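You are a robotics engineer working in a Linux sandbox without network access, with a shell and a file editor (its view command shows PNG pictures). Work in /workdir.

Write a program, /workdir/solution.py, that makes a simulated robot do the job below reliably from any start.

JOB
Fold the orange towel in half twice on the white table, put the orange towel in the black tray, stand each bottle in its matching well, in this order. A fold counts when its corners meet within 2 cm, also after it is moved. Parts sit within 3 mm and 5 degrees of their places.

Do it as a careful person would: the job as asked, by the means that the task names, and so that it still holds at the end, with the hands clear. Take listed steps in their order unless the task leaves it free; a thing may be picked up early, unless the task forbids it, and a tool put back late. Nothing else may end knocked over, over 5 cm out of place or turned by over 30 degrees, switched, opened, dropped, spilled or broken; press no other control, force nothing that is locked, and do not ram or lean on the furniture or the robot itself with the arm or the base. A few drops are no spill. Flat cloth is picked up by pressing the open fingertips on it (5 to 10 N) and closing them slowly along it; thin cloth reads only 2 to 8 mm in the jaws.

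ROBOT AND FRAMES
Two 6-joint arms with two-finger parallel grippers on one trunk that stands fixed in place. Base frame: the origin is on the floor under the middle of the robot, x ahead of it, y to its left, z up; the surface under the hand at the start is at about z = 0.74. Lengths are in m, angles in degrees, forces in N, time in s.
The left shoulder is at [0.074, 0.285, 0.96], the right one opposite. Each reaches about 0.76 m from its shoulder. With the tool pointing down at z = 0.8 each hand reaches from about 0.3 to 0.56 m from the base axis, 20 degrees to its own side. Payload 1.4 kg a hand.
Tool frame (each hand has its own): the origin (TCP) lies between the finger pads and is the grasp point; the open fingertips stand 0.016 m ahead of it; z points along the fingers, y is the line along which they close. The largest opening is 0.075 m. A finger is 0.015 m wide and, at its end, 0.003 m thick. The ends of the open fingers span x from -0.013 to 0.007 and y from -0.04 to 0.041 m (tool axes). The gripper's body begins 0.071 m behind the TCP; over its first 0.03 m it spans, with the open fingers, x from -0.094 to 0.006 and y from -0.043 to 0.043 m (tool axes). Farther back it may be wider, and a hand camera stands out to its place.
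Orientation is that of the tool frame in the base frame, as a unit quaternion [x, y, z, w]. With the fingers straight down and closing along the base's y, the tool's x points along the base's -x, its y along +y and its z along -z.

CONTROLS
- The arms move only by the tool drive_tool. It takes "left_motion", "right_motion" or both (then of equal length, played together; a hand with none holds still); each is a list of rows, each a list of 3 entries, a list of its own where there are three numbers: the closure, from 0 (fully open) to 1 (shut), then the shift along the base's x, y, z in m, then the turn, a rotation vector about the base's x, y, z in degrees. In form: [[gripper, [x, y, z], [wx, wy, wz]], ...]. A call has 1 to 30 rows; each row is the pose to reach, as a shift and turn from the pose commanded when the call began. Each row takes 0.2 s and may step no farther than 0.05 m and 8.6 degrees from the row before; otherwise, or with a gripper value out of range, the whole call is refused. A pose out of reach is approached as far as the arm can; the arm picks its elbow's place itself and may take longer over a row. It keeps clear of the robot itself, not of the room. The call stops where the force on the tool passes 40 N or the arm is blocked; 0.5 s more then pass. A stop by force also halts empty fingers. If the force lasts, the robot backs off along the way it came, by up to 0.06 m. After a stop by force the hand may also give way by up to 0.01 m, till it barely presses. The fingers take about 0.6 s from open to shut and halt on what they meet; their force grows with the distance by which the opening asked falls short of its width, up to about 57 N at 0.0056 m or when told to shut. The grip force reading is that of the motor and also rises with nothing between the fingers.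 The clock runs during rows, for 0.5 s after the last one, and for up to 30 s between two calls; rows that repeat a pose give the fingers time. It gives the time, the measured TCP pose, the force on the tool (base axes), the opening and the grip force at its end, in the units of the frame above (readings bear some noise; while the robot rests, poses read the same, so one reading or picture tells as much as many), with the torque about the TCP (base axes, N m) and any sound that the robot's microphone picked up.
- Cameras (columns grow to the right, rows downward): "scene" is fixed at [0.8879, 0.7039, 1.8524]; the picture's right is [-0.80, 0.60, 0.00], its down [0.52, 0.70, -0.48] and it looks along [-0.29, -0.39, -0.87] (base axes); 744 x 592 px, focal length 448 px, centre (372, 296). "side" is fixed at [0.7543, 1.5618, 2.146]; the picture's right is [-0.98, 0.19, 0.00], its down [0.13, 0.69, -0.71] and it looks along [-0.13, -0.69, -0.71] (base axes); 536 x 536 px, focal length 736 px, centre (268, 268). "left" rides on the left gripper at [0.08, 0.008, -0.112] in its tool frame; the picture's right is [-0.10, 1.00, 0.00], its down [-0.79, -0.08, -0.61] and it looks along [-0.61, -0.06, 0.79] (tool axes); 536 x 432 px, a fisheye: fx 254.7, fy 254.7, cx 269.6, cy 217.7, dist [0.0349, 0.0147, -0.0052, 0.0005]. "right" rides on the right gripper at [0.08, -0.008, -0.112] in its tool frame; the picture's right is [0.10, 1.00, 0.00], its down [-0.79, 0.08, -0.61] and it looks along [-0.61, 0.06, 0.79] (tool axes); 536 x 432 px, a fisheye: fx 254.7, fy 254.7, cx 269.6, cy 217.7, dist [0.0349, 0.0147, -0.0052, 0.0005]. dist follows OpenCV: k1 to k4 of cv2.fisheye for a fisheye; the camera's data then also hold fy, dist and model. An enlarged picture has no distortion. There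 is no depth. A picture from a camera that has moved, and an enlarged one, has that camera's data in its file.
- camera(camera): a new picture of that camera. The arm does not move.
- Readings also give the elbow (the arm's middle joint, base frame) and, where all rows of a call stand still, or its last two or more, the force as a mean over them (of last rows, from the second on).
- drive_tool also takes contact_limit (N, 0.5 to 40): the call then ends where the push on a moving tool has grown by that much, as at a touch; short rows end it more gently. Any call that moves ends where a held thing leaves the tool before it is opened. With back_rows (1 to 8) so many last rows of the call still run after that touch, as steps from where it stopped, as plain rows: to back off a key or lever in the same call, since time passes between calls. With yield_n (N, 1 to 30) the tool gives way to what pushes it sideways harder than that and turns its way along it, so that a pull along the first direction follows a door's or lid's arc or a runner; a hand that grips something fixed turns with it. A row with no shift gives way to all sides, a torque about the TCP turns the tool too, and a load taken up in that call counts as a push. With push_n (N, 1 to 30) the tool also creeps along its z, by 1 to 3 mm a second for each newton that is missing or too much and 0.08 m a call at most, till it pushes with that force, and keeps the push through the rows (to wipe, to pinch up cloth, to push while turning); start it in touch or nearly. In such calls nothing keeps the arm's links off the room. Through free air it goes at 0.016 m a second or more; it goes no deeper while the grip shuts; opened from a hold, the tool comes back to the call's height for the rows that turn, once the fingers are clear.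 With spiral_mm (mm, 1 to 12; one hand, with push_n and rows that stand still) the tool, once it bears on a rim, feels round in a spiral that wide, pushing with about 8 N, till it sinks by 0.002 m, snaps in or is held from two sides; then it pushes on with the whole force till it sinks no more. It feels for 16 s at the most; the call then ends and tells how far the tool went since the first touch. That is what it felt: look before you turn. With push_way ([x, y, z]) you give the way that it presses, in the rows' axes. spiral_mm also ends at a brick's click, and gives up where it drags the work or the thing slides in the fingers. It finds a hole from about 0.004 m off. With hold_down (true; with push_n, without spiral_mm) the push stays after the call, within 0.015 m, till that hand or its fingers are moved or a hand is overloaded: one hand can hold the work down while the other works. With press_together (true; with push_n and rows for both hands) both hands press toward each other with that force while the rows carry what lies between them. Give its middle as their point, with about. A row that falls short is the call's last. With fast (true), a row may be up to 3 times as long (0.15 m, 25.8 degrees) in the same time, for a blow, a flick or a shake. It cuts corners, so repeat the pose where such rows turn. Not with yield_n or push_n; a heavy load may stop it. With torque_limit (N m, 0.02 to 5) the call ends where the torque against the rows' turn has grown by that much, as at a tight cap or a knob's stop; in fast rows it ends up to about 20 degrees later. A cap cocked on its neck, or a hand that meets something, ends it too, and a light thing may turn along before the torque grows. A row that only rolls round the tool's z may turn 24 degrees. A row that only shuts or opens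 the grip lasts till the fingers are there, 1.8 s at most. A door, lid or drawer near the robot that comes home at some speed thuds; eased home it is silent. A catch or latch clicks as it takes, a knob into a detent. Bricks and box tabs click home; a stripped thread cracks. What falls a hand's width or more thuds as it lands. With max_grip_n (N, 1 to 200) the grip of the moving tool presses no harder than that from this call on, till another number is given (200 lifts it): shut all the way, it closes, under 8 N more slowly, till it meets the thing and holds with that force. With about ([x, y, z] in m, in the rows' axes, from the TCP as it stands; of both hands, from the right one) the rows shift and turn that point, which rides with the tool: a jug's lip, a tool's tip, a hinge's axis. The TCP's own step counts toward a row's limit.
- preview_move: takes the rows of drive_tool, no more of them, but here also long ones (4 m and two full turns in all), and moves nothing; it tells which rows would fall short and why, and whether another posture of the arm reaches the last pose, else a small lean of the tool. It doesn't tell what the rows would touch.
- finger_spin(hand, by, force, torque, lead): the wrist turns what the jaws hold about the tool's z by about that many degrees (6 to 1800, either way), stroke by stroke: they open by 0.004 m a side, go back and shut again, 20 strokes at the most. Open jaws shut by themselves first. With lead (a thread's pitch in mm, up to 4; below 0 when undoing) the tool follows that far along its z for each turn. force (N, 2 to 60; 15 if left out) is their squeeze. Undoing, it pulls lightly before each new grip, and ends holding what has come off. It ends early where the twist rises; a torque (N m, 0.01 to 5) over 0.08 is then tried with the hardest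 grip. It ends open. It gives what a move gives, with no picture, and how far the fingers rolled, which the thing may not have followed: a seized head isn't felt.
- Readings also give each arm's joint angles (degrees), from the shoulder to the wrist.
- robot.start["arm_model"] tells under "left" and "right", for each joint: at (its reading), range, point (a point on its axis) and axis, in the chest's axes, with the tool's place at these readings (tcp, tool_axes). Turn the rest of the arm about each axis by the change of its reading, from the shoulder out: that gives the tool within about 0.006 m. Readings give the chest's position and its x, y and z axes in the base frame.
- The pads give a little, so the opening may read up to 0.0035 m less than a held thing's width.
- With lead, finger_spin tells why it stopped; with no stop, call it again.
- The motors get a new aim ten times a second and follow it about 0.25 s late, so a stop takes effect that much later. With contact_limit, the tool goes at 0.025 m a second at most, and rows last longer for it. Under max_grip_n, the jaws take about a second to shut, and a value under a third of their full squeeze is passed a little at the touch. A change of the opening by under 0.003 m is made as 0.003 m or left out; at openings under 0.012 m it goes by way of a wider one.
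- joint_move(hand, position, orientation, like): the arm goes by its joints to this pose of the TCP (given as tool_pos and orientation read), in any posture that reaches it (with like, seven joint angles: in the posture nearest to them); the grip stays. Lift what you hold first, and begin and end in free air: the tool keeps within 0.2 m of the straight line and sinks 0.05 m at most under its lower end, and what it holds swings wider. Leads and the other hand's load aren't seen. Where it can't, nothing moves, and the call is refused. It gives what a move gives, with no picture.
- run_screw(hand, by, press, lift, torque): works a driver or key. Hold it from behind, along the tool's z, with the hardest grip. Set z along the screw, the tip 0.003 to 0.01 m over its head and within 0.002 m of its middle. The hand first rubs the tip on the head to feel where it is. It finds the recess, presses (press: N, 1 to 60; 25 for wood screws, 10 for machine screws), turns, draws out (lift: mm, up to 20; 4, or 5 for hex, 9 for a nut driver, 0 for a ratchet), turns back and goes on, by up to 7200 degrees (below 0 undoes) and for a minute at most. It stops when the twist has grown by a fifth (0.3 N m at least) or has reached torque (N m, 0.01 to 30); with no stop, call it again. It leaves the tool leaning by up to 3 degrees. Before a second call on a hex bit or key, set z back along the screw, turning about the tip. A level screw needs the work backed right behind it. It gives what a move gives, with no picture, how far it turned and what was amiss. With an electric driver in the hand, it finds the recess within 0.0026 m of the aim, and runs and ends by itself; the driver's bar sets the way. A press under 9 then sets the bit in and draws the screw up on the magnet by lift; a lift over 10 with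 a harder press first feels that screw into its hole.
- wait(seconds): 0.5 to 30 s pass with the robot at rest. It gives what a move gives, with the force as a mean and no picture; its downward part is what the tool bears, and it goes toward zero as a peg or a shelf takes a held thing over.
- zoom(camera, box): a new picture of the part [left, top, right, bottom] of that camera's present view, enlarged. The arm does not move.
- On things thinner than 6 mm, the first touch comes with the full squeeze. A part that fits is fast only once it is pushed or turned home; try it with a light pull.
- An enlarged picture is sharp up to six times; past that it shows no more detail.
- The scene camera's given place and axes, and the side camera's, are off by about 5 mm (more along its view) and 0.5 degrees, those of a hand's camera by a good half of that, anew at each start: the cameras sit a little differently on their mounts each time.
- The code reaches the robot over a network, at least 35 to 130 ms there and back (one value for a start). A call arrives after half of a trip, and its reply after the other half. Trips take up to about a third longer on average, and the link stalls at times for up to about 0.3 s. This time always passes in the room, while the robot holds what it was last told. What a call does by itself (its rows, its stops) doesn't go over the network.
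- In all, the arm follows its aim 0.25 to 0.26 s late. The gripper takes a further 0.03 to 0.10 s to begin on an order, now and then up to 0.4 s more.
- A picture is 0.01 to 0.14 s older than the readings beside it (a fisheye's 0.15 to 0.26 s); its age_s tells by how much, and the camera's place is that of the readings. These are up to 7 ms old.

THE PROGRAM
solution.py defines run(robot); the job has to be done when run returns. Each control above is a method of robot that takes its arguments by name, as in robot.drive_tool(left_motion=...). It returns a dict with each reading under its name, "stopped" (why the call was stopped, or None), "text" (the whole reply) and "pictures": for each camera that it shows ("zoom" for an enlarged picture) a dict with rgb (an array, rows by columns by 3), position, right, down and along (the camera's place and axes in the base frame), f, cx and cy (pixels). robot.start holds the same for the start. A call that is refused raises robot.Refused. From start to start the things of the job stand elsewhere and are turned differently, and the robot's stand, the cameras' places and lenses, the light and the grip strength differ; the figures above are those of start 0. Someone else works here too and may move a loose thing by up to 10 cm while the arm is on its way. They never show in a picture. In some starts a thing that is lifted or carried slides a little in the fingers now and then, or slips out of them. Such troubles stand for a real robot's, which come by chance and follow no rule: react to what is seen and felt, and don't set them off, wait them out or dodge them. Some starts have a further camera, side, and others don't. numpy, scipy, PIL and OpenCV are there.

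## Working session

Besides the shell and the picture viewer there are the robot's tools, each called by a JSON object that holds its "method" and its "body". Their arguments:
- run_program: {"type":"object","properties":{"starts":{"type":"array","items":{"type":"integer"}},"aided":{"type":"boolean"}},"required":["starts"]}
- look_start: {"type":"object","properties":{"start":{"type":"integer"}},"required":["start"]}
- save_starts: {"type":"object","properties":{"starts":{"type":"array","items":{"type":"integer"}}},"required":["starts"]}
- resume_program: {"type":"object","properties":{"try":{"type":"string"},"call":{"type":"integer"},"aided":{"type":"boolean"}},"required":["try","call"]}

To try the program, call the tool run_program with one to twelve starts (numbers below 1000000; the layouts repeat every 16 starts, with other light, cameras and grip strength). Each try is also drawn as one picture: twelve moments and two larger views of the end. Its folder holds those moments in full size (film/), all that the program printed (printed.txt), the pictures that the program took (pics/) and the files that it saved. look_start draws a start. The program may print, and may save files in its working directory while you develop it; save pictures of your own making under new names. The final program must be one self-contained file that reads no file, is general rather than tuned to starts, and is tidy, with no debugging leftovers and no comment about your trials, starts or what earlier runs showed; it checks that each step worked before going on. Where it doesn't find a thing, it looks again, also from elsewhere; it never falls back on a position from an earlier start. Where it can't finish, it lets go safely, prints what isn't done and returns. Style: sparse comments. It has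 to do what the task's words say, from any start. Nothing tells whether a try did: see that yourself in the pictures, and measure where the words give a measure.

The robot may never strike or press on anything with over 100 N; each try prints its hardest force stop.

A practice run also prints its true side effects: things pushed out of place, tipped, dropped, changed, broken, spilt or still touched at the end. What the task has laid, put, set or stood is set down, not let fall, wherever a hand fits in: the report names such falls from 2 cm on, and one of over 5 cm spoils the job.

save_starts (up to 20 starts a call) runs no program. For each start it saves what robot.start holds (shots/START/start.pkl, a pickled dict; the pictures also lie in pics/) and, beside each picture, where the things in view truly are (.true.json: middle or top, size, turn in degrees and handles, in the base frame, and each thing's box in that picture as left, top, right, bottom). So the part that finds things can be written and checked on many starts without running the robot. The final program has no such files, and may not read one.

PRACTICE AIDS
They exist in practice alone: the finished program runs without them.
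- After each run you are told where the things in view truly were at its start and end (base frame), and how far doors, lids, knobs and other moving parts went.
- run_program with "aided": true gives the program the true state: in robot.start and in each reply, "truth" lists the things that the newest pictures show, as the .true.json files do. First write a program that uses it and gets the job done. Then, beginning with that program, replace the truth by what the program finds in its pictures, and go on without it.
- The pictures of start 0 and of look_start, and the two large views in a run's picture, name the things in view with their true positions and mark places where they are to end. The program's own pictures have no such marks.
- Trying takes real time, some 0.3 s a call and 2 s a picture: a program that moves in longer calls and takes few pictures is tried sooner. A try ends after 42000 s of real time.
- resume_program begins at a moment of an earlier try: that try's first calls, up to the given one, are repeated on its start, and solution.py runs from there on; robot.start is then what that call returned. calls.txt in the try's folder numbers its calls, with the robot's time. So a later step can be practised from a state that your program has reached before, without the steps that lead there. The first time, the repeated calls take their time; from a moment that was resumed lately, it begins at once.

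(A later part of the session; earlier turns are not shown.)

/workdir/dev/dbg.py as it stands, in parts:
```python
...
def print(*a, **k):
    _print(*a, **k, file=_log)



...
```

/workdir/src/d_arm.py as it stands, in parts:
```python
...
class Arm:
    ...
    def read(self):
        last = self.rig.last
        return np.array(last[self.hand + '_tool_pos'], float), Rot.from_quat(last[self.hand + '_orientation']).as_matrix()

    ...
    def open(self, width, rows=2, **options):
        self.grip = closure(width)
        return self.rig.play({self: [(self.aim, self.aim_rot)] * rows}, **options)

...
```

```bash
cd /workdir && sed -n 250,302p src/f_towel.py; cat dev/s_tw2.py; cat dev/f10.py; cat dev/all.sh
```

```text
        corners, pulls = shape.quad, []
        across = dict(zip(corners, np.roll([c.tip for c in corners.values()], 2, 0)))
        lacks = {name: SIDE * 2 ** 0.5 - 0.015 - dist(c.tip, across[name]) for name, c in corners.items()}
        for name, corner in corners.items():
            if corner.clean > 0.25 and not (choosy and (name in pulled[-1:] or not shape.flat and lacks[name] < max(lacks.values()) - 0.008)):
                out = unit(corner.tip - across[name])
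                place = self.low + [0.005, -0.008] + SIDE / 2 * (1 + 2 ** 0.5 * way(DIAGONALS[name]))
                along = max((place - corner.tip) @ out, 0.03 if shape.flat else 0.035 + max(lacks[name], 0.01) * 0.8 + 0.005 * np.clip(len(pulled) - 5, 0, 8))
                aside = np.clip((place - corner.tip) @ way(heading(out) + 90), -0.7 * along, 0.7 * along)
                goal = corner.tip + along * out + aside * way(heading(out) + 90)
                pulls.append((dist(goal, place) + 0.05 * pulled[-4:].count(name), name, corner, goal))
        return [pull[1:] for pull in sorted(pulls, key=lambda pull: pull[0])]

    def within_reach(self, goal):
        base, goal = self.rig.left.kin.base, np.clip(goal, self.least, self.table.high - 0.03)
        return base + unit(goal - base) * min(dist(goal, base), 0.7)

    def next_pull(self, shape, pulled):
        """The corner to drag next and where to; dragging unfurls whatever trails behind."""
        nearly = shape.area > 0.78 * SIDE ** 2 and sum(c.clean > 0.25 for c in shape.quad.values()) > 1
        pulls = self.tautening(shape, pulled, True) + self.tautening(shape, pulled, False) if nearly else []
        for name, corner, goal in itertools.chain(pulls, self.unfurling(shape, pulled)):
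            if (goal > self.least).all() and self.tip_rot(corner) is not None:
                LOG('pull', (0.0, name, corner, self.within_reach(goal)))
                return name, corner, self.within_reach(goal)
        return 'C', Corner(shape.middle, way(0), 0.0, 180.0), self.low + SIDE / 2

    def grab(self, corner, misses):
        """Pinches a corner with the left hand, farther in if it is ragged or was missed; gives the hand's turn and how far in."""
        rot = self.tip_rot(corner)
        inset, *how = (0.015, 0.06, tip_near, 0.007) if corner.clean > 0.6 and not misses else (0.03 + 0.01 * min(misses, 3), 0.07, None, 1)
        pinch(self.rig.left, corner, -corner.out * inset, rot, *how)
        return rot, inset

    def drag(self, corner, goal, misses):
        arm, (rot, inset) = self.rig.left, self.grab(corner, misses)
        yaw = heading(-rot[:, 0])
        spin = np.clip(wrap(heading(goal - self.low - SIDE / 2) - heading(corner.out)), -45, 45)
        spin = wrap(np.clip(wrap(yaw + spin - arm.radial(goal)), -90, 90) + arm.radial(goal) - yaw)
        start, end = arm.tips[:2], goal - way(heading(corner.out) + spin) * inset
        path = [arm.eased(at(start + (end - start) * t, arm.floor + 0.03), turn(UP, spin * t) @ rot) for t in (0.25, 0.5, 0.75, 1)]
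        arm.follow(path + [arm.eased(at(end, arm.floor + 0.012), path[-1][1])], 0.03)
        let_go(arm)

    def untuck(self, shape, name):
        """Lifts an edge beyond a corner that is turned under, so that this falls out, and sets it down with the corner trailing."""
        arm, opposite, ends = self.rig.left, shape.neighbour(name, 2), [shape.neighbour(name, k) for k in (1, 3)]
        missing = sum(ends) - opposite
        gone = shape.nearest(missing) - missing
        for end in sorted(ends, key=lambda end: -unit(end - missing) @ gone):
            back = unit(end - missing)
            hang = float(np.clip(2 * gone @ back + 0.025, 0.08, 0.15))
            edge = Corner(shape.nearest(missing + (hang + 0.02) * back), unit(end - opposite), 0.0, 180.0)



SLIGHT = 0.012


def stage(robot):
    rig = Rig(robot)
    _state['most'] = 700
    TowelJob(rig, true_arms(rig)).work()
    rig.right.park()
import sys,glob,re,ast,numpy as np,itertools
np.set_printoptions(precision=1,suppress=True,linewidth=200)
T,E,N=[],[],[]
raws=lambda s:[np.array(ast.literal_eval(x),float) for x in re.findall(r'raw (.*)',s)]
for r in sys.argv[1:]:
  for d in sorted(glob.glob(f'/workdir/runs/{r}_start*')):
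    L=open(d+'/log.txt').read()
    if 'stage take2' not in L or d.endswith('151_start199'): continue
    part=L.split('stage take2')[1]
    if '] tips' not in part: continue
    pre=raws(L[:L.index(part)])[-1]
    far=np.argsort(-pre[:,0]); f=far[:2][np.argsort(pre[far[:2],2])]; n=far[2:][np.argsort(-pre[far[2:],2])]; o=[*f,*n]
    R=raws(part.split('] tips')[1])[2][o]
    a=np.radians(float(re.findall(r'\] edge \S+ (\S+)',part)[0])-90); u=np.array([[np.cos(a),np.sin(a)],[-np.sin(a),np.cos(a)]])
    A=(R[:,:2]-R[0,:2])@u.T; T.append(A); N.append(d[14:])
    if 'stage settle' in part and 'do not meet' not in part:
      S=part.split('stage stow')[1]; h=re.findall(r'oblong \((\S+) (\S+)\) (\S+) (\S+)',S)
      a=np.radians(float(h[0][3])-90); u=np.array([[np.cos(a),np.sin(a)],[-np.sin(a),np.cos(a)]])
      B=raws(S)[0][o]; C=raws(S.split('stage settle')[1])[0][o]
      E.append((C[:,:2]-C[0,:2])@np.array([[0,1],[-1,0]]).T-(B[:,:2]-B[0,:2])@u.T)
T,E=np.array(T),np.array(E)
print(len(T),len(E)); print('table',T.mean(0)[1:].ravel(),T.std(0)[1:].ravel()); print('stow',E.mean(0)[1:].ravel(),E.std(0)[1:].ravel())
sp=lambda M:np.linalg.norm(M[...,:,None,:]-M[...,None,:,:],axis=-1).max((-1,-2))
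soft=lambda s:1/(1+np.exp((20-s)/1.2))
def rate(p):
    dx,dy,ax,ay,lx,ly=p
    M=T+np.array([[0,0],[ax,ay],[dx+.6*ax+lx/2,dy+ay/2+ly/2],[dx+.6*ax-lx/2,dy+ay/2-ly/2]])
    s0=sp(M); s1=sp(M[:,None]+E[None])
    return soft(np.maximum(s0[:,None],s1)).mean(),soft(s0).mean(),soft(s1).mean()
print('now',100*np.array(rate(np.zeros(6))))
for i,nm in enumerate('dx dy ax ay lx ly'.split()):
    print(nm,*[f'{v:+d}: '+'/'.join(f'{100*x:.0f}' for x in rate(np.eye(6)[i]*v)) for v in (-6,-4,-2,2,4)],sep='   ')
from scipy.optimize import minimize
b=minimize(lambda p:rate(p)[0]+2e-4*(p**2).sum(),np.zeros(6),method='Powell'); print(b.x,100*np.array(rate(b.x)))
cd /workdir; r=$1
for d in runs/${r}_start*; do echo -n "${d#*start}:"; grep -E '\] (shape|pull|stage fold1|gap)' $d/log.txt | awk '$3=="shape"{printf " %d", $4*100} $3=="pull"{if ($5=="hoist") printf "H"; else if ($5=="untuck") printf "U"} $3=="stage"{printf " FOLD"} $3=="gap"{sub(/.*gap /,""); sub(/\].*/,"]"); printf " %s", $0}'; echo; grep -E 'setback|crash|Error|force on|traymoved' $d/log.txt | cut -c1-110 | sed 's/^/     /' | head -8; done
python3 dev/f1.py $r | sed 's/tilt.*| R/R/' | cut -c1-42 | paste - - -; python3 dev/f3.py $r; python3 dev/f5.py $r | cut -c1-82
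```

```bash
cd /workdir && cat dev/f9.py; python3 dev/f9.py 145 146 151 159 172 2>&1 | tail -80
```

```text
import subprocess,sys,re
runs=sys.argv[1:]
a=subprocess.run(['python3','dev/f1.py',*runs],capture_output=True,text=True).stdout
b=subprocess.run(['python3','dev/f3.py',*runs],capture_output=True,text=True).stdout
A={}
for l in a.split('\n'):
    m=re.match(r'(\d+:\d+).*\| R\s+(\S+)\s+(\S+)\s+\S+\s+L\s+(\S+)\s+(\S+)',l)
    if m: A[m[1]]=[float(x) for x in m.groups()[1:]]
rows=[]
for l in b.split('\n'):
    m=re.match(r'(\d+:\d+)\s+(\d+) \|([^|]*)\|.*end (\d+)',l)
    if m and m[1] in A:
        v=[float(x) for x in re.findall(r'-?\d+',m[3])]
        f=A[m[1]]
        rows.append((f[2],f'{m[1]:8} R {f[0]:3.0f} {f[1]:3.0f} L {f[2]:3.0f} {f[3]:3.0f} | a {v[0]:3.0f} {v[1]:3.0f} b {v[2]:3.0f} {v[3]:3.0f} c {v[4]:3.0f} {v[5]:3.0f} | b-c {v[2]-v[4]:3.0f} {v[3]-v[5]:3.0f} | {m[2]} end {m[4]}'))
for r in sorted(rows): print(r[1])
151:199  R -57 -18 L -64 -14 | a   6 -62 b -18 -55 c -39  13 | b-c  21 -68 | 88 end 78
145:165  R  -4  -5 L -13 -11 | a   8  -4 b   7 -10 c   3  -3 | b-c   4  -7 | 12 end 14
159:238  R   1  -6 L -10 -11 | a   5   4 b  17 -11 c   3  12 | b-c  14 -23 | 27 end 27
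146:175  R  -4  -2 L  -7 -12 | a   2  -4 b   7  -8 c   1   3 | b-c   6 -11 | 13 end 18
145:168  R   4   2 L  -5  -9 | a   0   9 b  24  -4 c  -0   7 | b-c  24 -11 | 27 end 27
146:174  R   1  -2 L  -4 -13 | a   3   2 b  13  -7 c   7   3 | b-c   6 -10 | 15 end 18
145:164  R  -2  -9 L  -3 -16 | a   8  -1 b   8  -4 c   0   1 | b-c   8  -5 | 9 end 11
159:227  R  -1  -3 L  -3 -15 | a   2   1 b  -3   1 c -34   3 | b-c  31  -2 | 36 end 28
145:163  R   1  -6 L  -2 -11 | a   5   2 b   8   3 c  -7  -4 | b-c  15   7 | 17 end 14
146:179  R   0  -7 L  -2 -14 | a   7   1 b   7   0 c  -0   5 | b-c   7  -5 | 9 end 11
151:216  R   1  -4 L  -2  -7 | a   4   4 b  11  -6 c  -0   5 | b-c  11 -11 | 16 end 15
159:225  R  -3  -6 L  -2  -9 | a   6  -3 b   2   1 c  -9   1 | b-c  11   0 | 16 end 18
159:234  R   2  -5 L  -2  -7 | a   6   3 b  11  -3 c  -1   9 | b-c  12 -12 | 17 end 15
159:236  R  -1  -7 L  -2 -16 | a   8  -1 b  11  -4 c   5   5 | b-c   6  -9 | 12 end 14
146:184  R   1  -2 L  -1  -6 | a   2   1 b  10  -9 c  -4  -2 | b-c  14  -7 | 15 end 15
172:255  R  -6  -5 L  -1 -10 | a   5  -4 b   8  -1 c  -5  21 | b-c  13 -22 | 27 end 22
151:195  R  -2  -8 L   0 -15 | a   7  -2 b   4  -1 c -19  -2 | b-c  23   1 | 26 end 23
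172:243  R  -1  -7 L   0 -13 | a   7   1 b   9   2 c   7   5 | b-c   2  -3 | 9 end 18
172:254  R   1  -3 L   0  -5 | a   1   2 b  26   6 c  16  19 | b-c  10 -13 | 27 end 25
145:162  R  -1  -2 L   1 -10 | a   2   2 b   8  -2 c  -4   5 | b-c  12  -7 | 14 end 14
159:231  R  -8  -3 L   1 -13 | a   6  -7 b   2  -4 c  -5  -4 | b-c   7   0 | 11 end 11
172:245  R  -2 -10 L   1 -13 | a  10   0 b  10  -3 c   3  -6 | b-c   7   3 | 10 end 14
172:246  R   6  -2 L   1  -7 | a   1   8 b   5   9 c   3  13 | b-c   2  -4 | 13 end 12
146:178  R   2  -1 L   2  -8 | a   2   5 b  16  -0 c   7   3 | b-c   9  -3 | 16 end 13
146:180  R  -3  -6 L   2 -13 | a   8  -4 b   4   1 c   2  -2 | b-c   2   3 | 9 end 16
146:181  R  -1  -7 L   2 -16 | a   9  -1 b  11  -5 c   7 -10 | b-c   4   5 | 12 end 14
151:197  R  -1  -9 L   2 -16 | a   9   1 b  12  -5 c   5 -11 | b-c   7   6 | 13 end 13
151:207  R -10  -3 L   2 -10 | a   4  -7 b  -1   0 c  -9   2 | b-c   8  -2 | 15 end 23
145:160  R  -4  -3 L   3 -15 | a   5  -4 b   2   2 c  -4  -2 | b-c   6   4 | 10 end 15
145:166  R  -2  -5 L   3 -12 | a   7  -0 b  10  -2 c   4  -4 | b-c   6   2 | 10 end 13
145:169  R  -2  -7 L   3 -12 | a   8   3 b   8  -0 c   1  -4 | b-c   7   4 | 9 end 12
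145:170  R  -1   1 L   3 -11 | a   1  -0 b   9 -10 c  -1  -5 | b-c  10  -5 | 14 end 13
146:172  R   3   3 L   3 -11 | a   1   3 b   7   5 c  -2   6 | b-c   9  -1 | 9 end 14
146:173  R  -4  -9 L   3 -16 | a  10  -4 b  17  -1 c   8 -11 | b-c   9  10 | 17 end 15
159:230  R  -1  -7 L   3 -12 | a   8   1 b   7  -4 c  -2  -9 | b-c   9   5 | 14 end 12
159:233  R   1 -10 L   3 -17 | a  11   0 b   7  -1 c   4 -11 | b-c   3  10 | 14 end 11
159:239  R  -6  -5 L   3 -11 | a   7  -5 b   8  -5 c  -0  -6 | b-c   8   1 | 9 end 13
172:259  R   1  -1 L   3 -15 | a   4  -1 b   6   0 c   3  -2 | b-c   3   2 | 6 end 7
145:167  R  -5   0 L   4 -13 | a   4  -5 b   2   1 c  -3   1 | b-c   5   0 | 9 end 8
145:171  R -10  -5 L   4 -17 | a   6 -10 b   6  -3 c  -0  -8 | b-c   6   5 | 12 end 10
146:186  R  -7  -9 L   4 -17 | a  10  -7 b  13 -12 c   6  -7 | b-c   7  -5 | 17 end 16
151:196  R   1  -6 L   4 -18 | a   7  -0 b   9  -4 c   2  -7 | b-c   7   3 | 10 end 13
151:203  R   3  -5 L   4  -9 | a   5   4 b  11  -2 c  -3   6 | b-c  14  -8 | 16 end 15
159:232  R  -2  -9 L   4 -10 | a   9  -2 b  13  -4 c  -1  -7 | b-c  14   3 | 15 end 14
172:253  R  -2  -9 L   4 -14 | a  10  -2 b   7   0 c   1  -4 | b-c   6   4 | 10 end 8
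159:224  R  -1 -11 L   5 -13 | a   9  -5 b  14  -3 c  -1  -3 | b-c  15   0 | 14 end 18
146:176  R   4 -15 L   6 -16 | a  12   3 b  31  -4 c  21  -9 | b-c  10   5 | 31 end 31
172:251  R  -5  -6 L   8 -14 | a   6  -1 b  17  -3 c  11  -1 | b-c   6  -2 | 17 end 43
146:177  R  -7 -15 L  10 -18 | a  14  -8 b  17   1 c  10 -11 | b-c   7  12 | 17 end 16
151:208  R  -2 -11 L  10 -18 | a  13  -5 b  18  -8 c  11 -17 | b-c   7   9 | 21 end 18
172:248  R   1 -11 L  10 -16 | a  13  -2 b  10   6 c   3  -2 | b-c   7   8 | 13 end 8
151:193  R  -2 -12 L  12 -15 | a  12  -4 b  23  -0 c  10 -12 | b-c  13  12 | 23 end 18
172:240  R   0 -17 L  12 -17 | a  16  -4 b  21   0 c  10  16 | b-c  11 -16 | 21 end 49
172:242  R   0  -9 L  13 -15 | a   7   2 b  14   6 c   1  22 | b-c  13 -16 | 22 end 61
145:161  R  -2 -10 L  18 -21 | a  11  -4 b  14   2 c   9 -19 | b-c   5  21 | 21 end 18
159:226  R   2 -11 L  24 -20 | a  11   4 b  28   4 c  26 -20 | b-c   2  24 | 33 end 28
```

```bash
cd /workdir && cat dev/f1.py; python3 dev/f1.py 145 146 151 159 172 | cut -c1-150; cat dev/sub.py
```

```text
# f1.py RUNS: fold-1 results with the hold's data
import sys,glob,re
import numpy as np
num=lambda s:[float(x) for x in re.findall(r'-?\d+\.?\d*',s)]
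for r in sys.argv[1:]:
  for d in sorted(glob.glob(f'/workdir/runs/{r}_start*'),key=lambda d:int(d.split('start')[-1])):
    try: L=open(d+'/log.txt').read().split('\n')
    except: continue
    for i,l in enumerate(L):
        if 'stage fold1' in l:
            seg=[]
            for x in L[i+1:]:
                if 'stage take2' in x or 'stage fold1' in x: break
                seg.append(x)
            g=lambda k:[x.split(k)[1] for x in seg if k in x]
            ob=[j for j,x in enumerate(seg) if '] oblong' in x]
            if not ob or not g('] insets'): continue
            s=next((x for x in seg[ob[0]:] if '] snap' in x),None)
            if not s: continue
            v=num(s.split('snap')[1]); ins=num(g('] insets')[0]); sh=num(g('shut right')[-1])[:3]; sl=num(g('shut left')[-1])[:3]
            tp=num(g('] tips')[0]); ti=next(j for j,x in enumerate(seg) if '] tips' in x)
            b=num(next(x for x in seg[ti:] if '] snap' in x).split('snap')[1])
            print(d.split('/')[-1].replace('_start',':').ljust(7),'tilt %3.0f %3.0f'%(ins[4],ins[5]),'ins %.0f %.0f'%(ins[0]*1e3,ins[1]*1e3),'shut %3.0f %3.0f'%tuple(sh[:2]),'w %.1f %.1f'%(tp[3]*1e3,tp[9]*1e3),'| held %4.0f %4.0f %3.0f  %4.0f %4.0f %3.0f'%(*b[3:6],*b[9:12]),'| R %4.0f %4.0f %3.0f  L %4.0f %4.0f %3.0f'%(*v[3:6],*v[9:12]),'z',v[2],v[8],'head %.1f'%np.degrees(np.arctan2(v[7]-v[1],v[6]-v[0])),'seen %.1f'%num(g('] edge')[-1])[1], 'N' if 'None' in ''.join(g('lower right')) else '')
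145:160 tilt  32  -1 ins 27 23 shut   9  10 w 5.4 10.6 | held  -48   -3  25   -51  -15  13 | R   -4   -3   5  L    3  -15   9 z 743.0 744.0 head 92.9 
145:161 tilt  24  -1 ins 27 22 shut   5  10 w 4.5 5.1 | held  -46  -16  12   -45  -36  20 | R   -2  -10   5  L   18  -21  13 z 749.0 743.0 head 92.4 s
145:162 tilt  32  -1 ins 26 22 shut   6   8 w 4.3 5.4 | held  -46   -3  15   -54  -16  33 | R   -1   -2  15  L    1  -10   5 z 743.0 743.0 head 84.2 s
145:163 tilt  16  -1 ins 26 23 shut   7   9 w 4.2 4.6 | held  -44   -7  13   -52   -9  17 | R    1   -6   8  L   -2  -11  10 z 748.0 743.0 head 85.2 s
145:164 tilt  24  -1 ins 26 22 shut  10   8 w 4.6 4.6 | held  -49  -15   9   -55  -16  16 | R   -2   -9   5  L   -3  -16  11 z 749.0 743.0 head 86.6 s
145:165 tilt   3  -1 ins 23 25 shut   7   2 w 4.4 4.4 | held  -48   -6  15   -51   -8  12 | R   -4   -5  13  L  -13  -11   9 z 743.0 743.0 head 87.4 s
145:166 tilt   7  -1 ins 26 22 shut   7   8 w 4.4 4.2 | held  -49   -9  15   -49  -13  15 | R   -2   -5  12  L    3  -12  12 z 745.0 744.0 head 92.6 s
145:167 tilt  24  -1 ins 27 22 shut  10  11 w 4.1 4.3 | held  -50   -3  11   -49  -14  18 | R   -5    0   5  L    4  -13   9 z 749.0 744.0 head 91.1 s
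145:168 tilt  32  -1 ins 28 22 shut   7  13 w 5.6 4.6 | held  -52   -2   3   -55  -10  21 | R    4    2  14  L   -5   -9  12 z 749.0 743.0 head 88.4 s
145:169 tilt  -1  -1 ins 22 22 shut   4  -1 w 4.8 4.5 | held  -49  -11  14   -50  -12  17 | R   -2   -7  17  L    3  -12  13 z 745.0 743.0 head 92.3 s
145:170 tilt  32  -1 ins 27 22 shut   7  10 w 4.3 4.3 | held  -46   -5   6   -48  -11  22 | R   -1    1   8  L    3  -11   9 z 749.0 743.0 head 91.0 s
145:171 tilt  32  -1 ins 28 22 shut  13  13 w 4.2 5.7 | held  -56   -7  11   -57  -12  12 | R  -10   -5   8  L    4  -17  12 z 745.0 744.0 head 91.2 s
146:172 tilt  16  -1 ins 26 22 shut   8   8 w 4.3 4.3 | held  -52  -10   5   -58   -8  20 | R    3    3  11  L    3  -11  15 z 747.0 745.0 head 88.5 s
146:173 tilt  16  -3 ins 25 22 shut   5   5 w 4.3 10.6 | held  -52   -7  15   -57  -12  15 | R   -4   -9   8  L    3  -16  15 z 743.0 743.0 head 89.2 
146:174 tilt  36  -1 ins 26 22 shut   8   8 w 4.3 4.0 | held  -48   -9  10   -52   -8  16 | R    1   -2  11  L   -4  -13  11 z 746.0 744.0 head 91.5 s
146:175 tilt  32  -1 ins 27 22 shut  10  10 w 4.3 5.3 | held  -45   -7   7   -69  -18  10 | R   -4   -2   6  L   -7  -12  10 z 748.0 743.0 head 87.7 s
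146:176 tilt   7  -1 ins 24 22 shut   7   3 w 4.7 4.7 | held  -48  -11  13   -49  -19  13 | R    4  -15  10  L    6  -16  12 z 743.0 743.0 head 91.3 s
146:177 tilt  20  -1 ins 27 22 shut   8  10 w 4.6 12.1 | held  -53   -7   9   -51  -13  13 | R   -7  -15   4  L   10  -18  10 z 744.0 744.0 head 90.6 
146:178 tilt  28  -1 ins 26 21 shut   8   9 w 4.6 5.9 | held  -46   -6  11   -58   -4  17 | R    2   -1  12  L    2   -8   8 z 747.0 745.0 head 86.3 s
146:179 tilt  16  -1 ins 26 21 shut   7   8 w 4.5 4.3 | held  -47   -7   7   -51  -13  18 | R    0   -7  10  L   -2  -14   8 z 748.0 746.0 head 88.1 s
146:180 tilt  24  -1 ins 28 21 shut   9  10 w 4.6 4.4 | held  -51   -8   9   -53  -13  19 | R   -3   -6   5  L    2  -13  11 z 750.0 743.0 head 89.0 s
146:181 tilt   3  -1 ins 24 22 shut   9   5 w 4.5 4.5 | held  -47  -10  10   -49  -16  16 | R   -1   -7  12  L    2  -16  10 z 745.0 744.0 head 89.2 s
146:184 tilt  32  -1 ins 28 21 shut   6  11 w 4.3 5.8 | held  -48   -9   7   -48  -19  28 | R    1   -2  10  L   -1   -6   5 z 748.0 744.0 head 91.1 s
146:186 tilt  31  -1 ins 28 24 shut   5  12 w 5.3 3.9 | held  -53   -5  16   -48  -19  10 | R   -7   -9  13  L    4  -17   5 z 743.0 747.0 head 95.4 s
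151:193 tilt   4  -1 ins 25 22 shut   6   7 w 4.2 4.2 | held  -51  -10  12   -42  -16  14 | R   -2  -12   7  L   12  -15  16 z 743.0 743.0 head 91.9 s
151:195 tilt  16  -1 ins 26 22 shut   7   8 w 4.2 4.5 | held  -47  -10  12   -48  -13  20 | R   -2   -8   7  L    0  -15  11 z 749.0 743.0 head 86.1 s
151:196 tilt  24  -1 ins 27 21 shut   9   9 w 4.7 4.3 | held  -47   -9  11   -48  -16  21 | R    1   -6   6  L    4  -18  13 z 749.0 743.0 head 89.4 s
151:197 tilt   3  -1 ins 25 21 shut   9   6 w 4.4 4.4 | held  -47   -8  14   -52  -13  13 | R   -1   -9  11  L    2  -16  12 z 743.0 743.0 head 87.0 s
151:198 tilt   8  -1 ins 25 21 shut   6   6 w 4.2 4.2 | held  -43  -14  14   -49  -15  17 | R    2   -8  12  L    2  -15   9 z 743.0 744.0 head 93.1 s
151:199 tilt  24  -1 ins 27 21 shut   7  11 w 4.1 4.1 | held  -52    2   1   -50  -14  16 | R  -57  -18  14  L  -64  -14  12 z 751.0 743.0 head 94.9 s
151:203 tilt  32  -1 ins 26 22 shut   4   8 w 4.6 4.4 | held  -48   -9   5   -51  -12  15 | R    3   -5  11  L    4   -9   8 z 747.0 744.0 head 91.6 s
151:207 tilt  23  -1 ins 29 22 shut  12  15 w 4.4 4.6 | held  -52   -4  11   -50  -12  17 | R  -10   -3  14  L    2  -10  10 z 744.0 744.0 head 93.7 s
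151:208 tilt  15  -1 ins 26 22 shut   6   8 w 5.1 10.4 | held  -50   -2  29   -47  -14  15 | R   -2  -11   2  L   10  -18  12 z 743.0 743.0 head 93.4 
151:210 tilt  32  -1 ins 27 21 shut   8  10 w 4.8 5.6 | held  -52   -3  10   -57  -12  13 | R    0    0  18  L    2   -8  12 z 743.0 743.0 head 86.9 s
151:216 tilt  24  -1 ins 28 21 shut   7  11 w 4.5 5.9 | held  -48  -10  19   -50  -20  27 | R    1   -4  15  L   -2   -7   6 z 743.0 743.0 head 91.3 s
159:224 tilt   3  -1 ins 23 22 shut   5   2 w 5.6 10.7 | held  -55   -8  28   -51  -11  15 | R   -1  -11   3  L    5  -13  12 z 743.0 743.0 head 93.8 
159:225 tilt  24  -2 ins 26 22 shut   7   8 w 4.5 3.8 | held  -51   -3  13   -49  -13  17 | R   -3   -6   7  L   -2   -9  13 z 743.0 743.0 head 85.7 s
159:226 tilt  28  -0 ins 25 23 shut   8   8 w 5.9 4.7 | held  -49  -10   6   -57  -12  22 | R    2  -11  11  L   24  -20   4 z 748.0 743.0 head 92.3 s
159:227 tilt  12  -1 ins 25 21 shut   7   7 w 4.3 4.3 | held  -48   -9  19   -52  -15  21 | R   -1   -3  15  L   -3  -15  10 z 743.0 743.0 head 90.6 s
159:230 tilt   7  -1 ins 26 21 shut   7   8 w 4.6 4.3 | held  -49  -15   9   -50  -13  18 | R   -1   -7  10  L    3  -12  12 z 744.0 744.0 head 90.6 s
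159:231 tilt  24  -1 ins 28 22 shut  11  12 w 4.0 4.3 | held  -52   -3   9   -50  -17  15 | R   -8   -3   6  L    1  -13   7 z 748.0 747.0 head 90.6 s
159:232 tilt  15  -1 ins 25 22 shut   6   6 w 4.6 5.9 | held  -54  -15   4   -51  -16   9 | R   -2   -9   9  L    4  -10  11 z 749.0 744.0 head 94.1 s
159:233 tilt  11  -2 ins 25 22 shut   6   4 w 6.1 11.0 | held  -59   -8  12   -51  -11   8 | R    1  -10  10  L    3  -17  12 z 743.0 747.0 head 88.7 
159:234 tilt  24  -1 ins 28 22 shut   5  12 w 4.3 4.2 | held  -48  -13  13   -55  -15  12 | R    2   -5  11  L   -2   -7  11 z 743.0 744.0 head 92.9 s
159:236 tilt  24  -1 ins 24 22 shut   9   5 w 4.4 4.4 | held  -49   -9   3   -53  -16  17 | R   -1   -7   9  L   -2  -16  13 z 747.0 744.0 head 89.5 s
159:238 tilt  28  -1 ins 26 22 shut   7  10 w 4.3 4.0 | held  -47   -9  12   -50   -9  16 | R    1   -6  12  L  -10  -11   9 z 744.0 745.0 head 85.6 s
159:239 tilt  23  -1 ins 29 21 shut  14  16 w 4.6 4.6 | held  -50   -2   4   -52  -15  17 | R   -6   -5  10  L    3  -11  10 z 747.0 745.0 head 90.2 s
172:240 tilt   4  -1 ins 23 21 shut   4   2 w 4.4 11.0 | held  -49  -10  19   -49  -12  14 | R    0  -17   2  L   12  -17  11 z 746.0 743.0 head 91.1 
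172:242 tilt  32  -1 ins 28 21 shut   9  11 w 4.8 4.6 | held  -47   -2  18   -61   -3   5 | R    0   -9   8  L   13  -15  10 z 743.0 750.0 head 84.4 s
172:243 tilt  15  -1 ins 26 22 shut  10   8 w 4.3 4.7 | held  -47   -7   7   -51  -12  22 | R   -1   -7  12  L    0  -13  11 z 749.0 743.0 head 89.4 s
172:245 tilt  -1  -1 ins 24 22 shut   6   4 w 4.7 4.3 | held  -49  -12  13   -46  -15  14 | R   -2  -10  14  L    1  -13   7 z 745.0 747.0 head 91.9 s
172:246 tilt  11  -1 ins 24 21 shut   5   4 w 4.3 5.1 | held  -47   -7   8   -55   -7  14 | R    6   -2  11  L    1   -7   7 z 747.0 743.0 head 86.8 s
172:248 tilt  28  -1 ins 27 21 shut   9  10 w 5.3 11.0 | held  -54  -13  11   -49  -11   7 | R    1  -11   6  L   10  -16  11 z 743.0 749.0 head 91.5 
172:251 tilt  36  -1 ins 26 22 shut   2   7 w 5.0 4.3 | held  -52   -4  23   -48  -16  16 | R   -5   -6   3  L    8  -14  11 z 743.0 743.0 head 93.7 s
172:253 tilt   7  -1 ins 25 24 shut   7   9 w 4.3 4.5 | held  -50   -7   9   -50  -11  22 | R   -2   -9  10  L    4  -14   9 z 743.0 743.0 head 89.4 s
172:254 tilt  20  -1 ins 26 21 shut   8   8 w 4.3 4.3 | held  -51   -4   9   -54   -8  21 | R    1   -3  11  L    0   -5   8 z 743.0 744.0 head 92.1 s
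172:255 tilt  28  -1 ins 31 22 shut  11  17 w 4.5 5.8 | held  -50   -6   9   -60  -24  10 | R   -6   -5   6  L   -1  -10   8 z 747.0 743.0 head 88.5 s
172:259 tilt  28  -1 ins 27 22 shut   9  11 w 5.3 4.4 | held  -61   10   9   -53  -11   9 | R    1   -1   7  L    3  -15   5 z 743.0 749.0 head 88.4 s
def sub(f,a,b,n=1):
    f=f if '/' in f else __import__('glob').glob(f'/workdir/src/{f}_*.py')[0]
    s=open(f).read(); assert s.count(a)>=1,(f,a); open(f,'w').write(s.replace(a,b) if n==0 else s.replace(a,b,n))


def swap(f, first, nxt, new):
    f=__import__('glob').glob(f'/workdir/src/{f}_*.py')[0]
    s=open(f).read(); a=s.index(first); b=s.index(nxt,a+1) if nxt else len(s)
    open(f,'w').write(s[:a]+new+s[b:])
```

```bash
cd /workdir && cat > dev/f11.py <<'E'
import sys,glob,re
import numpy as np
np.set_printoptions(precision=2,suppress=True,linewidth=200)
num=lambda s:[float(x) for x in re.findall(r'-?\d+\.?\d*',s)]
rows=[];names=[]
for r in sys.argv[1:]:
  for d in sorted(glob.glob(f'/workdir/runs/{r}_start*')):
    L=open(d+'/log.txt').read()
    if 'stage fold1' not in L or d.endswith('151_start199'): continue
    seg=L.split('stage fold1')[-1].split('stage take2')[0].split('\n')
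    g=lambda k:[x.split(k)[1] for x in seg if k in x]
    ob=[j for j,x in enumerate(seg) if '] oblong' in x]
    if not ob: continue
    v=num(next(x for x in seg[ob[0]:] if '] snap' in x).split('snap')[1])
    ins=num(g('] insets')[0]); tp=num(g('] tips')[0]); ti=next(j for j,x in enumerate(seg) if '] tips' in x)
    b=num(next(x for x in seg[ti:] if '] snap' in x).split('snap')[1])
    ll=[x for x in g('lower left')]; guess=num(ll[-2])[:2]; e=num(g('] edge')[-1])
    if len(rows)<1: print('\n'.join(x[:220] for x in seg[:ob[0]+3] if 'raw' not in x or 1))
    rows.append([v[9],v[10],v[3],v[4],b[6]-1000*guess[0],b[0]-1000*guess[0],e[1]-90,e[0]*1000-357,ins[3]-90,ins[2]*1000-357,tp[9]>0.01,tp[3]*1000,tp[6],tp[7],tp[8],v[6]-b[6],v[0]-b[0]]); names.append(d[14:])
R=np.array(rows); nm='La Ll Ra Rl Lx Rx head len across0 len0 wide wR tipx tipy tipz Lmoved Rmoved'.split()
C=np.corrcoef(R.T)
for i,n in enumerate(nm): print(f'{n:8} mean {R[:,i].mean():6.1f} sd {R[:,i].std():5.1f}',C[i,:4])
for n,r in sorted(zip(names,R.tolist()),key=lambda t:t[1][0]): print(n,' '.join(f'{x:5.0f}' for x in r))
E
python3 dev/f11.py 145 146 151 159 172
```

```text
[137 p30] hover right [-1.   7.1]
[141 p31] touch right floor 0.7483 miss [  4.2 -11.8] False (-1.1000 -3.0000 7.1000)
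[146 p32] touch right floor 0.7487 miss [-5.1 -0.4] False (-1.8000 -0.3000 3.5000)
[151 p33] touch right floor 0.7488 miss [-1.1219 -0.9853] True (-1.5000 -2.5000 4.0000)
[153 p33] shut right [9.4 9.7 4.7] (-1.8000 -2.0000 3.5000)
[154 p33] held right 0.0055
[158 p34] hover left [-5.6 -9.3]
[162 p35] touch left floor 0.7404 miss [-0.3  3. ] False (-1.4000 -0.6000 5.3000)
[167 p36] touch left floor 0.7403 miss [-1.8  1.8] False (0.0000 -0.9000 4.2000)
[169 p36] shut left [ 9.2 -2.1  2.2] (0.3000 -1.0000 6.1000)
[170 p36] held left 0.0115
[170 p36] insets (0.0273 0.0226) 0.3505 84.1328 (31.7655 -0.7367)
   raw [[740, 461, 746], [433, 479, 764], [403, 150, 775], [705, 104, 743]]
[171 p37] snap (705 104 743) (-302 46 32) (740 461 746) (-307 18 18)
   raw [[415, 440, 746], [245, 424, 941], [245, 93, 950], [422, 86, 743]]
[174 p38] snap (422 86 743) (-177 7 207) (415 440 746) (-170 -16 195)
[177 p39] lower right [0.42  0.078] (([0.428  0.0864] 1.0000))
[179 p40] lower left [0.42  0.435] (([0.417  0.4403] 1.0000))
[179 p40] edge 0.3540 91.7790
[183 p41] lower right [ 0.7 -2.7] [-2.6 -2.8 -3.1]
[185 p42] lower left [1.4796 0.7959] [ 3.2  0.1 -1.8]
[186 p42] tips (([-50.3  14.   13.3] 0.0054 -23 32) ([-51.7 -32.3  14.9] 0.0106 -26 -1))
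   raw [[414, 440, 746], [363, 425, 759], [377, 83, 768], [425, 86, 743]]
[187 p43] snap (425 86 743) (-48 -3 25) (414 440 746) (-51 -15 13)
[188 p43] call right astray [ 3.2  0.9 -4. ] 17.2000 stopped in row 2 (left hand): the held thing left the tool; the commanded pose is now the measured one
[188 p43] call left astray [-2.8 -2.4 -4. ] 16.9000 stopped in row 2 (left hand): the held thing left the tool; the commanded pose is now the measured one
   raw [[417, 439, 745], [420, 422, 755], [427, 85, 749], [435, 86, 743]]
[190 p44] snap (435 86 743) (-8 -1 6) (417 439 745) (3 -17 10)
[192 p44] stage fold_along
[198 p46] shape 0.5023 0.0000 (((417 438) (420 423) (431 83) (435 86)) 0.5200)
[198 p46] oblong (0.1842 0.3710) 0.9369 91.7627
   raw [[417, 438, 744], [420, 423, 753], [431, 83, 748], [435, 86, 743]]
[199 p47] snap (435 86 743) (-4 -3 5) (417 438 744) (3 -15 9)
La       mean    2.5 sd   6.0 [ 1.   -0.55 -0.02 -0.5 ]
Ll       mean  -13.0 sd   3.6 [-0.55  1.    0.23  0.62]
Ra       mean   -1.4 sd   3.3 [-0.02  0.23  1.    0.08]
Rl       mean   -6.1 sd   4.2 [-0.5   0.62  0.08  1.  ]
Lx       mean    9.8 sd  12.6 [-0.46  0.14 -0.05  0.24]
Rx       mean    6.8 sd   9.9 [ 0.   -0.11 -0.42 -0.03]
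head     mean    1.0 sd   1.6 [ 0.22 -0.14 -0.21  0.12]
len      mean   -4.6 sd   3.3 [-0.06  0.16 -0.03  0.31]
across0  mean    0.1 sd   5.9 [ 0.01 -0.13 -0.22  0.02]
len0     mean   -7.0 sd   6.0 [-0.28 -0.13 -0.42  0.18]
wide     mean    0.1 sd   0.3 [ 0.3  -0.37 -0.08 -0.46]
wR       mean    4.6 sd   0.5 [ 0.35 -0.3   0.16 -0.21]
tipx     mean  -53.3 sd   1.8 [ 0.1  -0.33 -0.23 -0.11]
tipy     mean  -30.4 sd   2.6 [-0.18  0.15  0.21  0.06]
tipz     mean   14.7 sd   1.6 [-0.01  0.12 -0.06  0.25]
Lmoved   mean    1.1 sd   4.6 [0.11 0.14 0.05 0.1 ]
Rmoved   mean    3.9 sd   7.4 [ 0.12  0.07 -0.01 -0.01]
145_start165   -13   -11    -4    -5    33    11    -1    -8     5    -6     0     4   -53   -27    14    -4     2
159_start238   -10   -11     1    -6    16   -14    -4    -5     8    -7     0     4   -54   -28    15     0     3
146_start175    -7   -12    -4    -2    32    22     3    -9    -1     1     0     4   -56   -34    21     1    -3
145_start168    -5    -9     4     2     9    -3    -1    -8    -1   -11     0     6   -56   -25    14     1     3
146_start174    -4   -13     1    -2    -3     1     3    -8    -2    -3     0     4   -51   -32    15    -5     0
145_start164    -3   -16    -2    -9    14     0     1    -6     6     2     0     5   -53   -30    14     0    -7
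159_start227    -3   -15    -1    -3    26    20     3     2     2    -2     0     4   -51   -30    16    -1     9
145_start163    -2   -11     1    -6    21    -4     0    -3    -0    -8     0     4   -53   -31    13     2    -3
146_start179    -2   -14     0    -7    24     7     0    -3     1    -6     0     4   -53   -30    14     0     5
151_start216    -2    -7     1    -4    14    20     2    -3    -7   -12     0     4   -55   -28    14     4     6
159_start225    -2    -9    -3    -6    10    15     1    -7   -13    -2     0     4   -51   -31    13    25    -7
159_start234    -2    -7     2    -5     0    -4     0     1     5    -7     0     4   -55   -34    15    -7    15
159_start236    -2   -16    -1    -7    36    26     3    -6     7    -4     0     4   -52   -32    13     1     8
146_start184    -1    -6     1    -2     8    12     1    -5    -9   -12     0     4   -54   -26    15     2     5
172_start255    -1   -10    -6    -5    26    21     2    -7    -3     3     0     4   -55   -32    15     3    -1
151_start195     0   -15    -2    -8    22     1     0    -3    -0    -5     0     4   -52   -31    13     1    -2
172_start243     0   -13    -1    -7    25     3    -0    -4    -0    -8     0     4   -54   -31    16    -1    17
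172_start254     0    -5     1    -3    -4    -7     1     2    -1    -9     0     4   -54   -33    14    -3    13
145_start162     1   -10    -1    -2    27    -2    -2     2    -7   -10     0     4   -59   -30    19     2    -5
159_start231     1   -13    -8    -3     8    17     2    -3     6     2     0     4   -52   -32    14     0    -5
172_start245     1   -13    -2   -10     9    12     3    -4     6    -0     0     5   -51   -30    13    -4     5
172_start246     1    -7     6    -2    13    -6    -1    -6    -9   -14     0     4   -55   -29    13     0    -1
146_start178     2    -8     2    -1    20     6    -0    -6     3   -12     0     5   -59   -28    20     6    -3
146_start180     2   -13    -3    -6    12     3     1    -1   -12     0     0     5   -53   -31    15    -2     1
146_start181     2   -16    -1    -7    16     9     2    -2     5    -1     0     4   -52   -32    13     0     2
151_start197     2   -16    -1    -9    24    11     1    -3     4    -4     0     4   -53   -28    13     0    -6
151_start198     2   -15     2    -8    14    17     2    -8     4    -8     0     4   -54   -29    14    -1    15
151_start207     2   -10   -10    -3    20    21     2    -2     5    -8     0     4   -52   -30    15    -3    19
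151_start210     2    -8     0     0    10     3     0     0     8    -6     0     5   -55   -32    18    16     4
145_start160     3   -15    -4    -3    -6     5     2    -3    -6    -6     1     5   -52   -32    15     3    10
145_start166     3   -12    -2    -5    15    19     2    -7     5    -5     0     4   -52   -28    13    -1    11
145_start169     3   -12    -2    -7     8     4     0   -12    -3   -22     0     5   -51   -31    15    -2    16
145_start170     3   -11    -1     1    -2    -3     2    -6     4    -2     0     4   -51   -27    14     1     8
146_start172     3   -11     3     3   -10   -18     4     4     1   -17     0     4   -52   -39    16     4     3
146_start173     3   -16    -4    -9     3    -6     0    -2   -12     2     1     4   -54   -32    15    -3     1
159_start230     3   -12    -1    -7    19    20     2    -8     3    -6     0     5   -53   -27    14    -1     2
159_start233     3   -17     1   -10    15    12    -2    -7   -10   -17     1     6   -53   -27    15     4    -1
159_start239     3   -11    -6    -5    13     9     1    -1     3    -8     0     5   -56   -31    16     3     8
172_start259     3   -15     1    -1    24    10    -0    -6     3    -8     0     5   -55   -28    14    -1     4
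145_start167     4   -13    -5     0     8    17     2    -2     5     2     0     4   -52   -32    14     0    -2
145_start171     4   -17   -10    -5     5    18     2   -10     2     1     0     4   -53   -29    17     3    -3
146_start186     4   -17    -7    -9    -2     4     0    -2     1   -13     0     5   -54   -34    16    -4    23
151_start196     4   -18     1    -6     9     4     2     1    -8     1     0     5   -51   -31    14     0     1
151_start203     4    -9     3    -5    -7     3     3    -7    -4    -7     0     5   -52   -30    15     1     1
159_start232     4   -10    -2    -9     8    18     2    -8     1   -16     0     5   -52   -35    14     0    15
172_start253     4   -14    -2    -9     2    -8     1    -4    13    -5     0     4   -51   -33    14    -1     5
159_start224     5   -13    -1   -11    -4    20     2    -9    -6   -15     1     6   -54   -31    15     5     4
146_start176     6   -16     4   -15    -9    -2     1    -9    -8   -11     0     5   -55   -31    14     1     2
172_start251     8   -14    -5    -6    -6    11     2    -5     1    -5     0     5   -52   -31    14     1     7
146_start177    10   -18    -7   -15    -0     4     0    -4     8    -9     1     5   -54   -32    15    -1    -1
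151_start208    10   -18    -2   -11    -9    10     1    -6     9    -9     1     5   -53   -33    15     0     2
172_start248    10   -16     1   -11    -4     6     0    -7    -2   -15     1     5   -52   -27    13     2     1
151_start193    12   -15    -2   -12    -9     6     1    -5     3   -10     0     4   -53   -34    14     3     0
172_start240    12   -17     0   -17   -11    -7    -0    -8    -6   -14     1     4   -55   -28    15    -1     2
172_start242    13   -15     0    -9    20    -5    -2    -4    -0    -8     0     5   -55   -25    16     6    -3
145_start161    18   -21    -2   -10   -15     9     6    -5    -5     1     0     4   -49   -35    14     3    -6
159_start226    24   -20     2   -11    23    15     2    -7     7   -19     0     6   -55   -31    16     3    25
```

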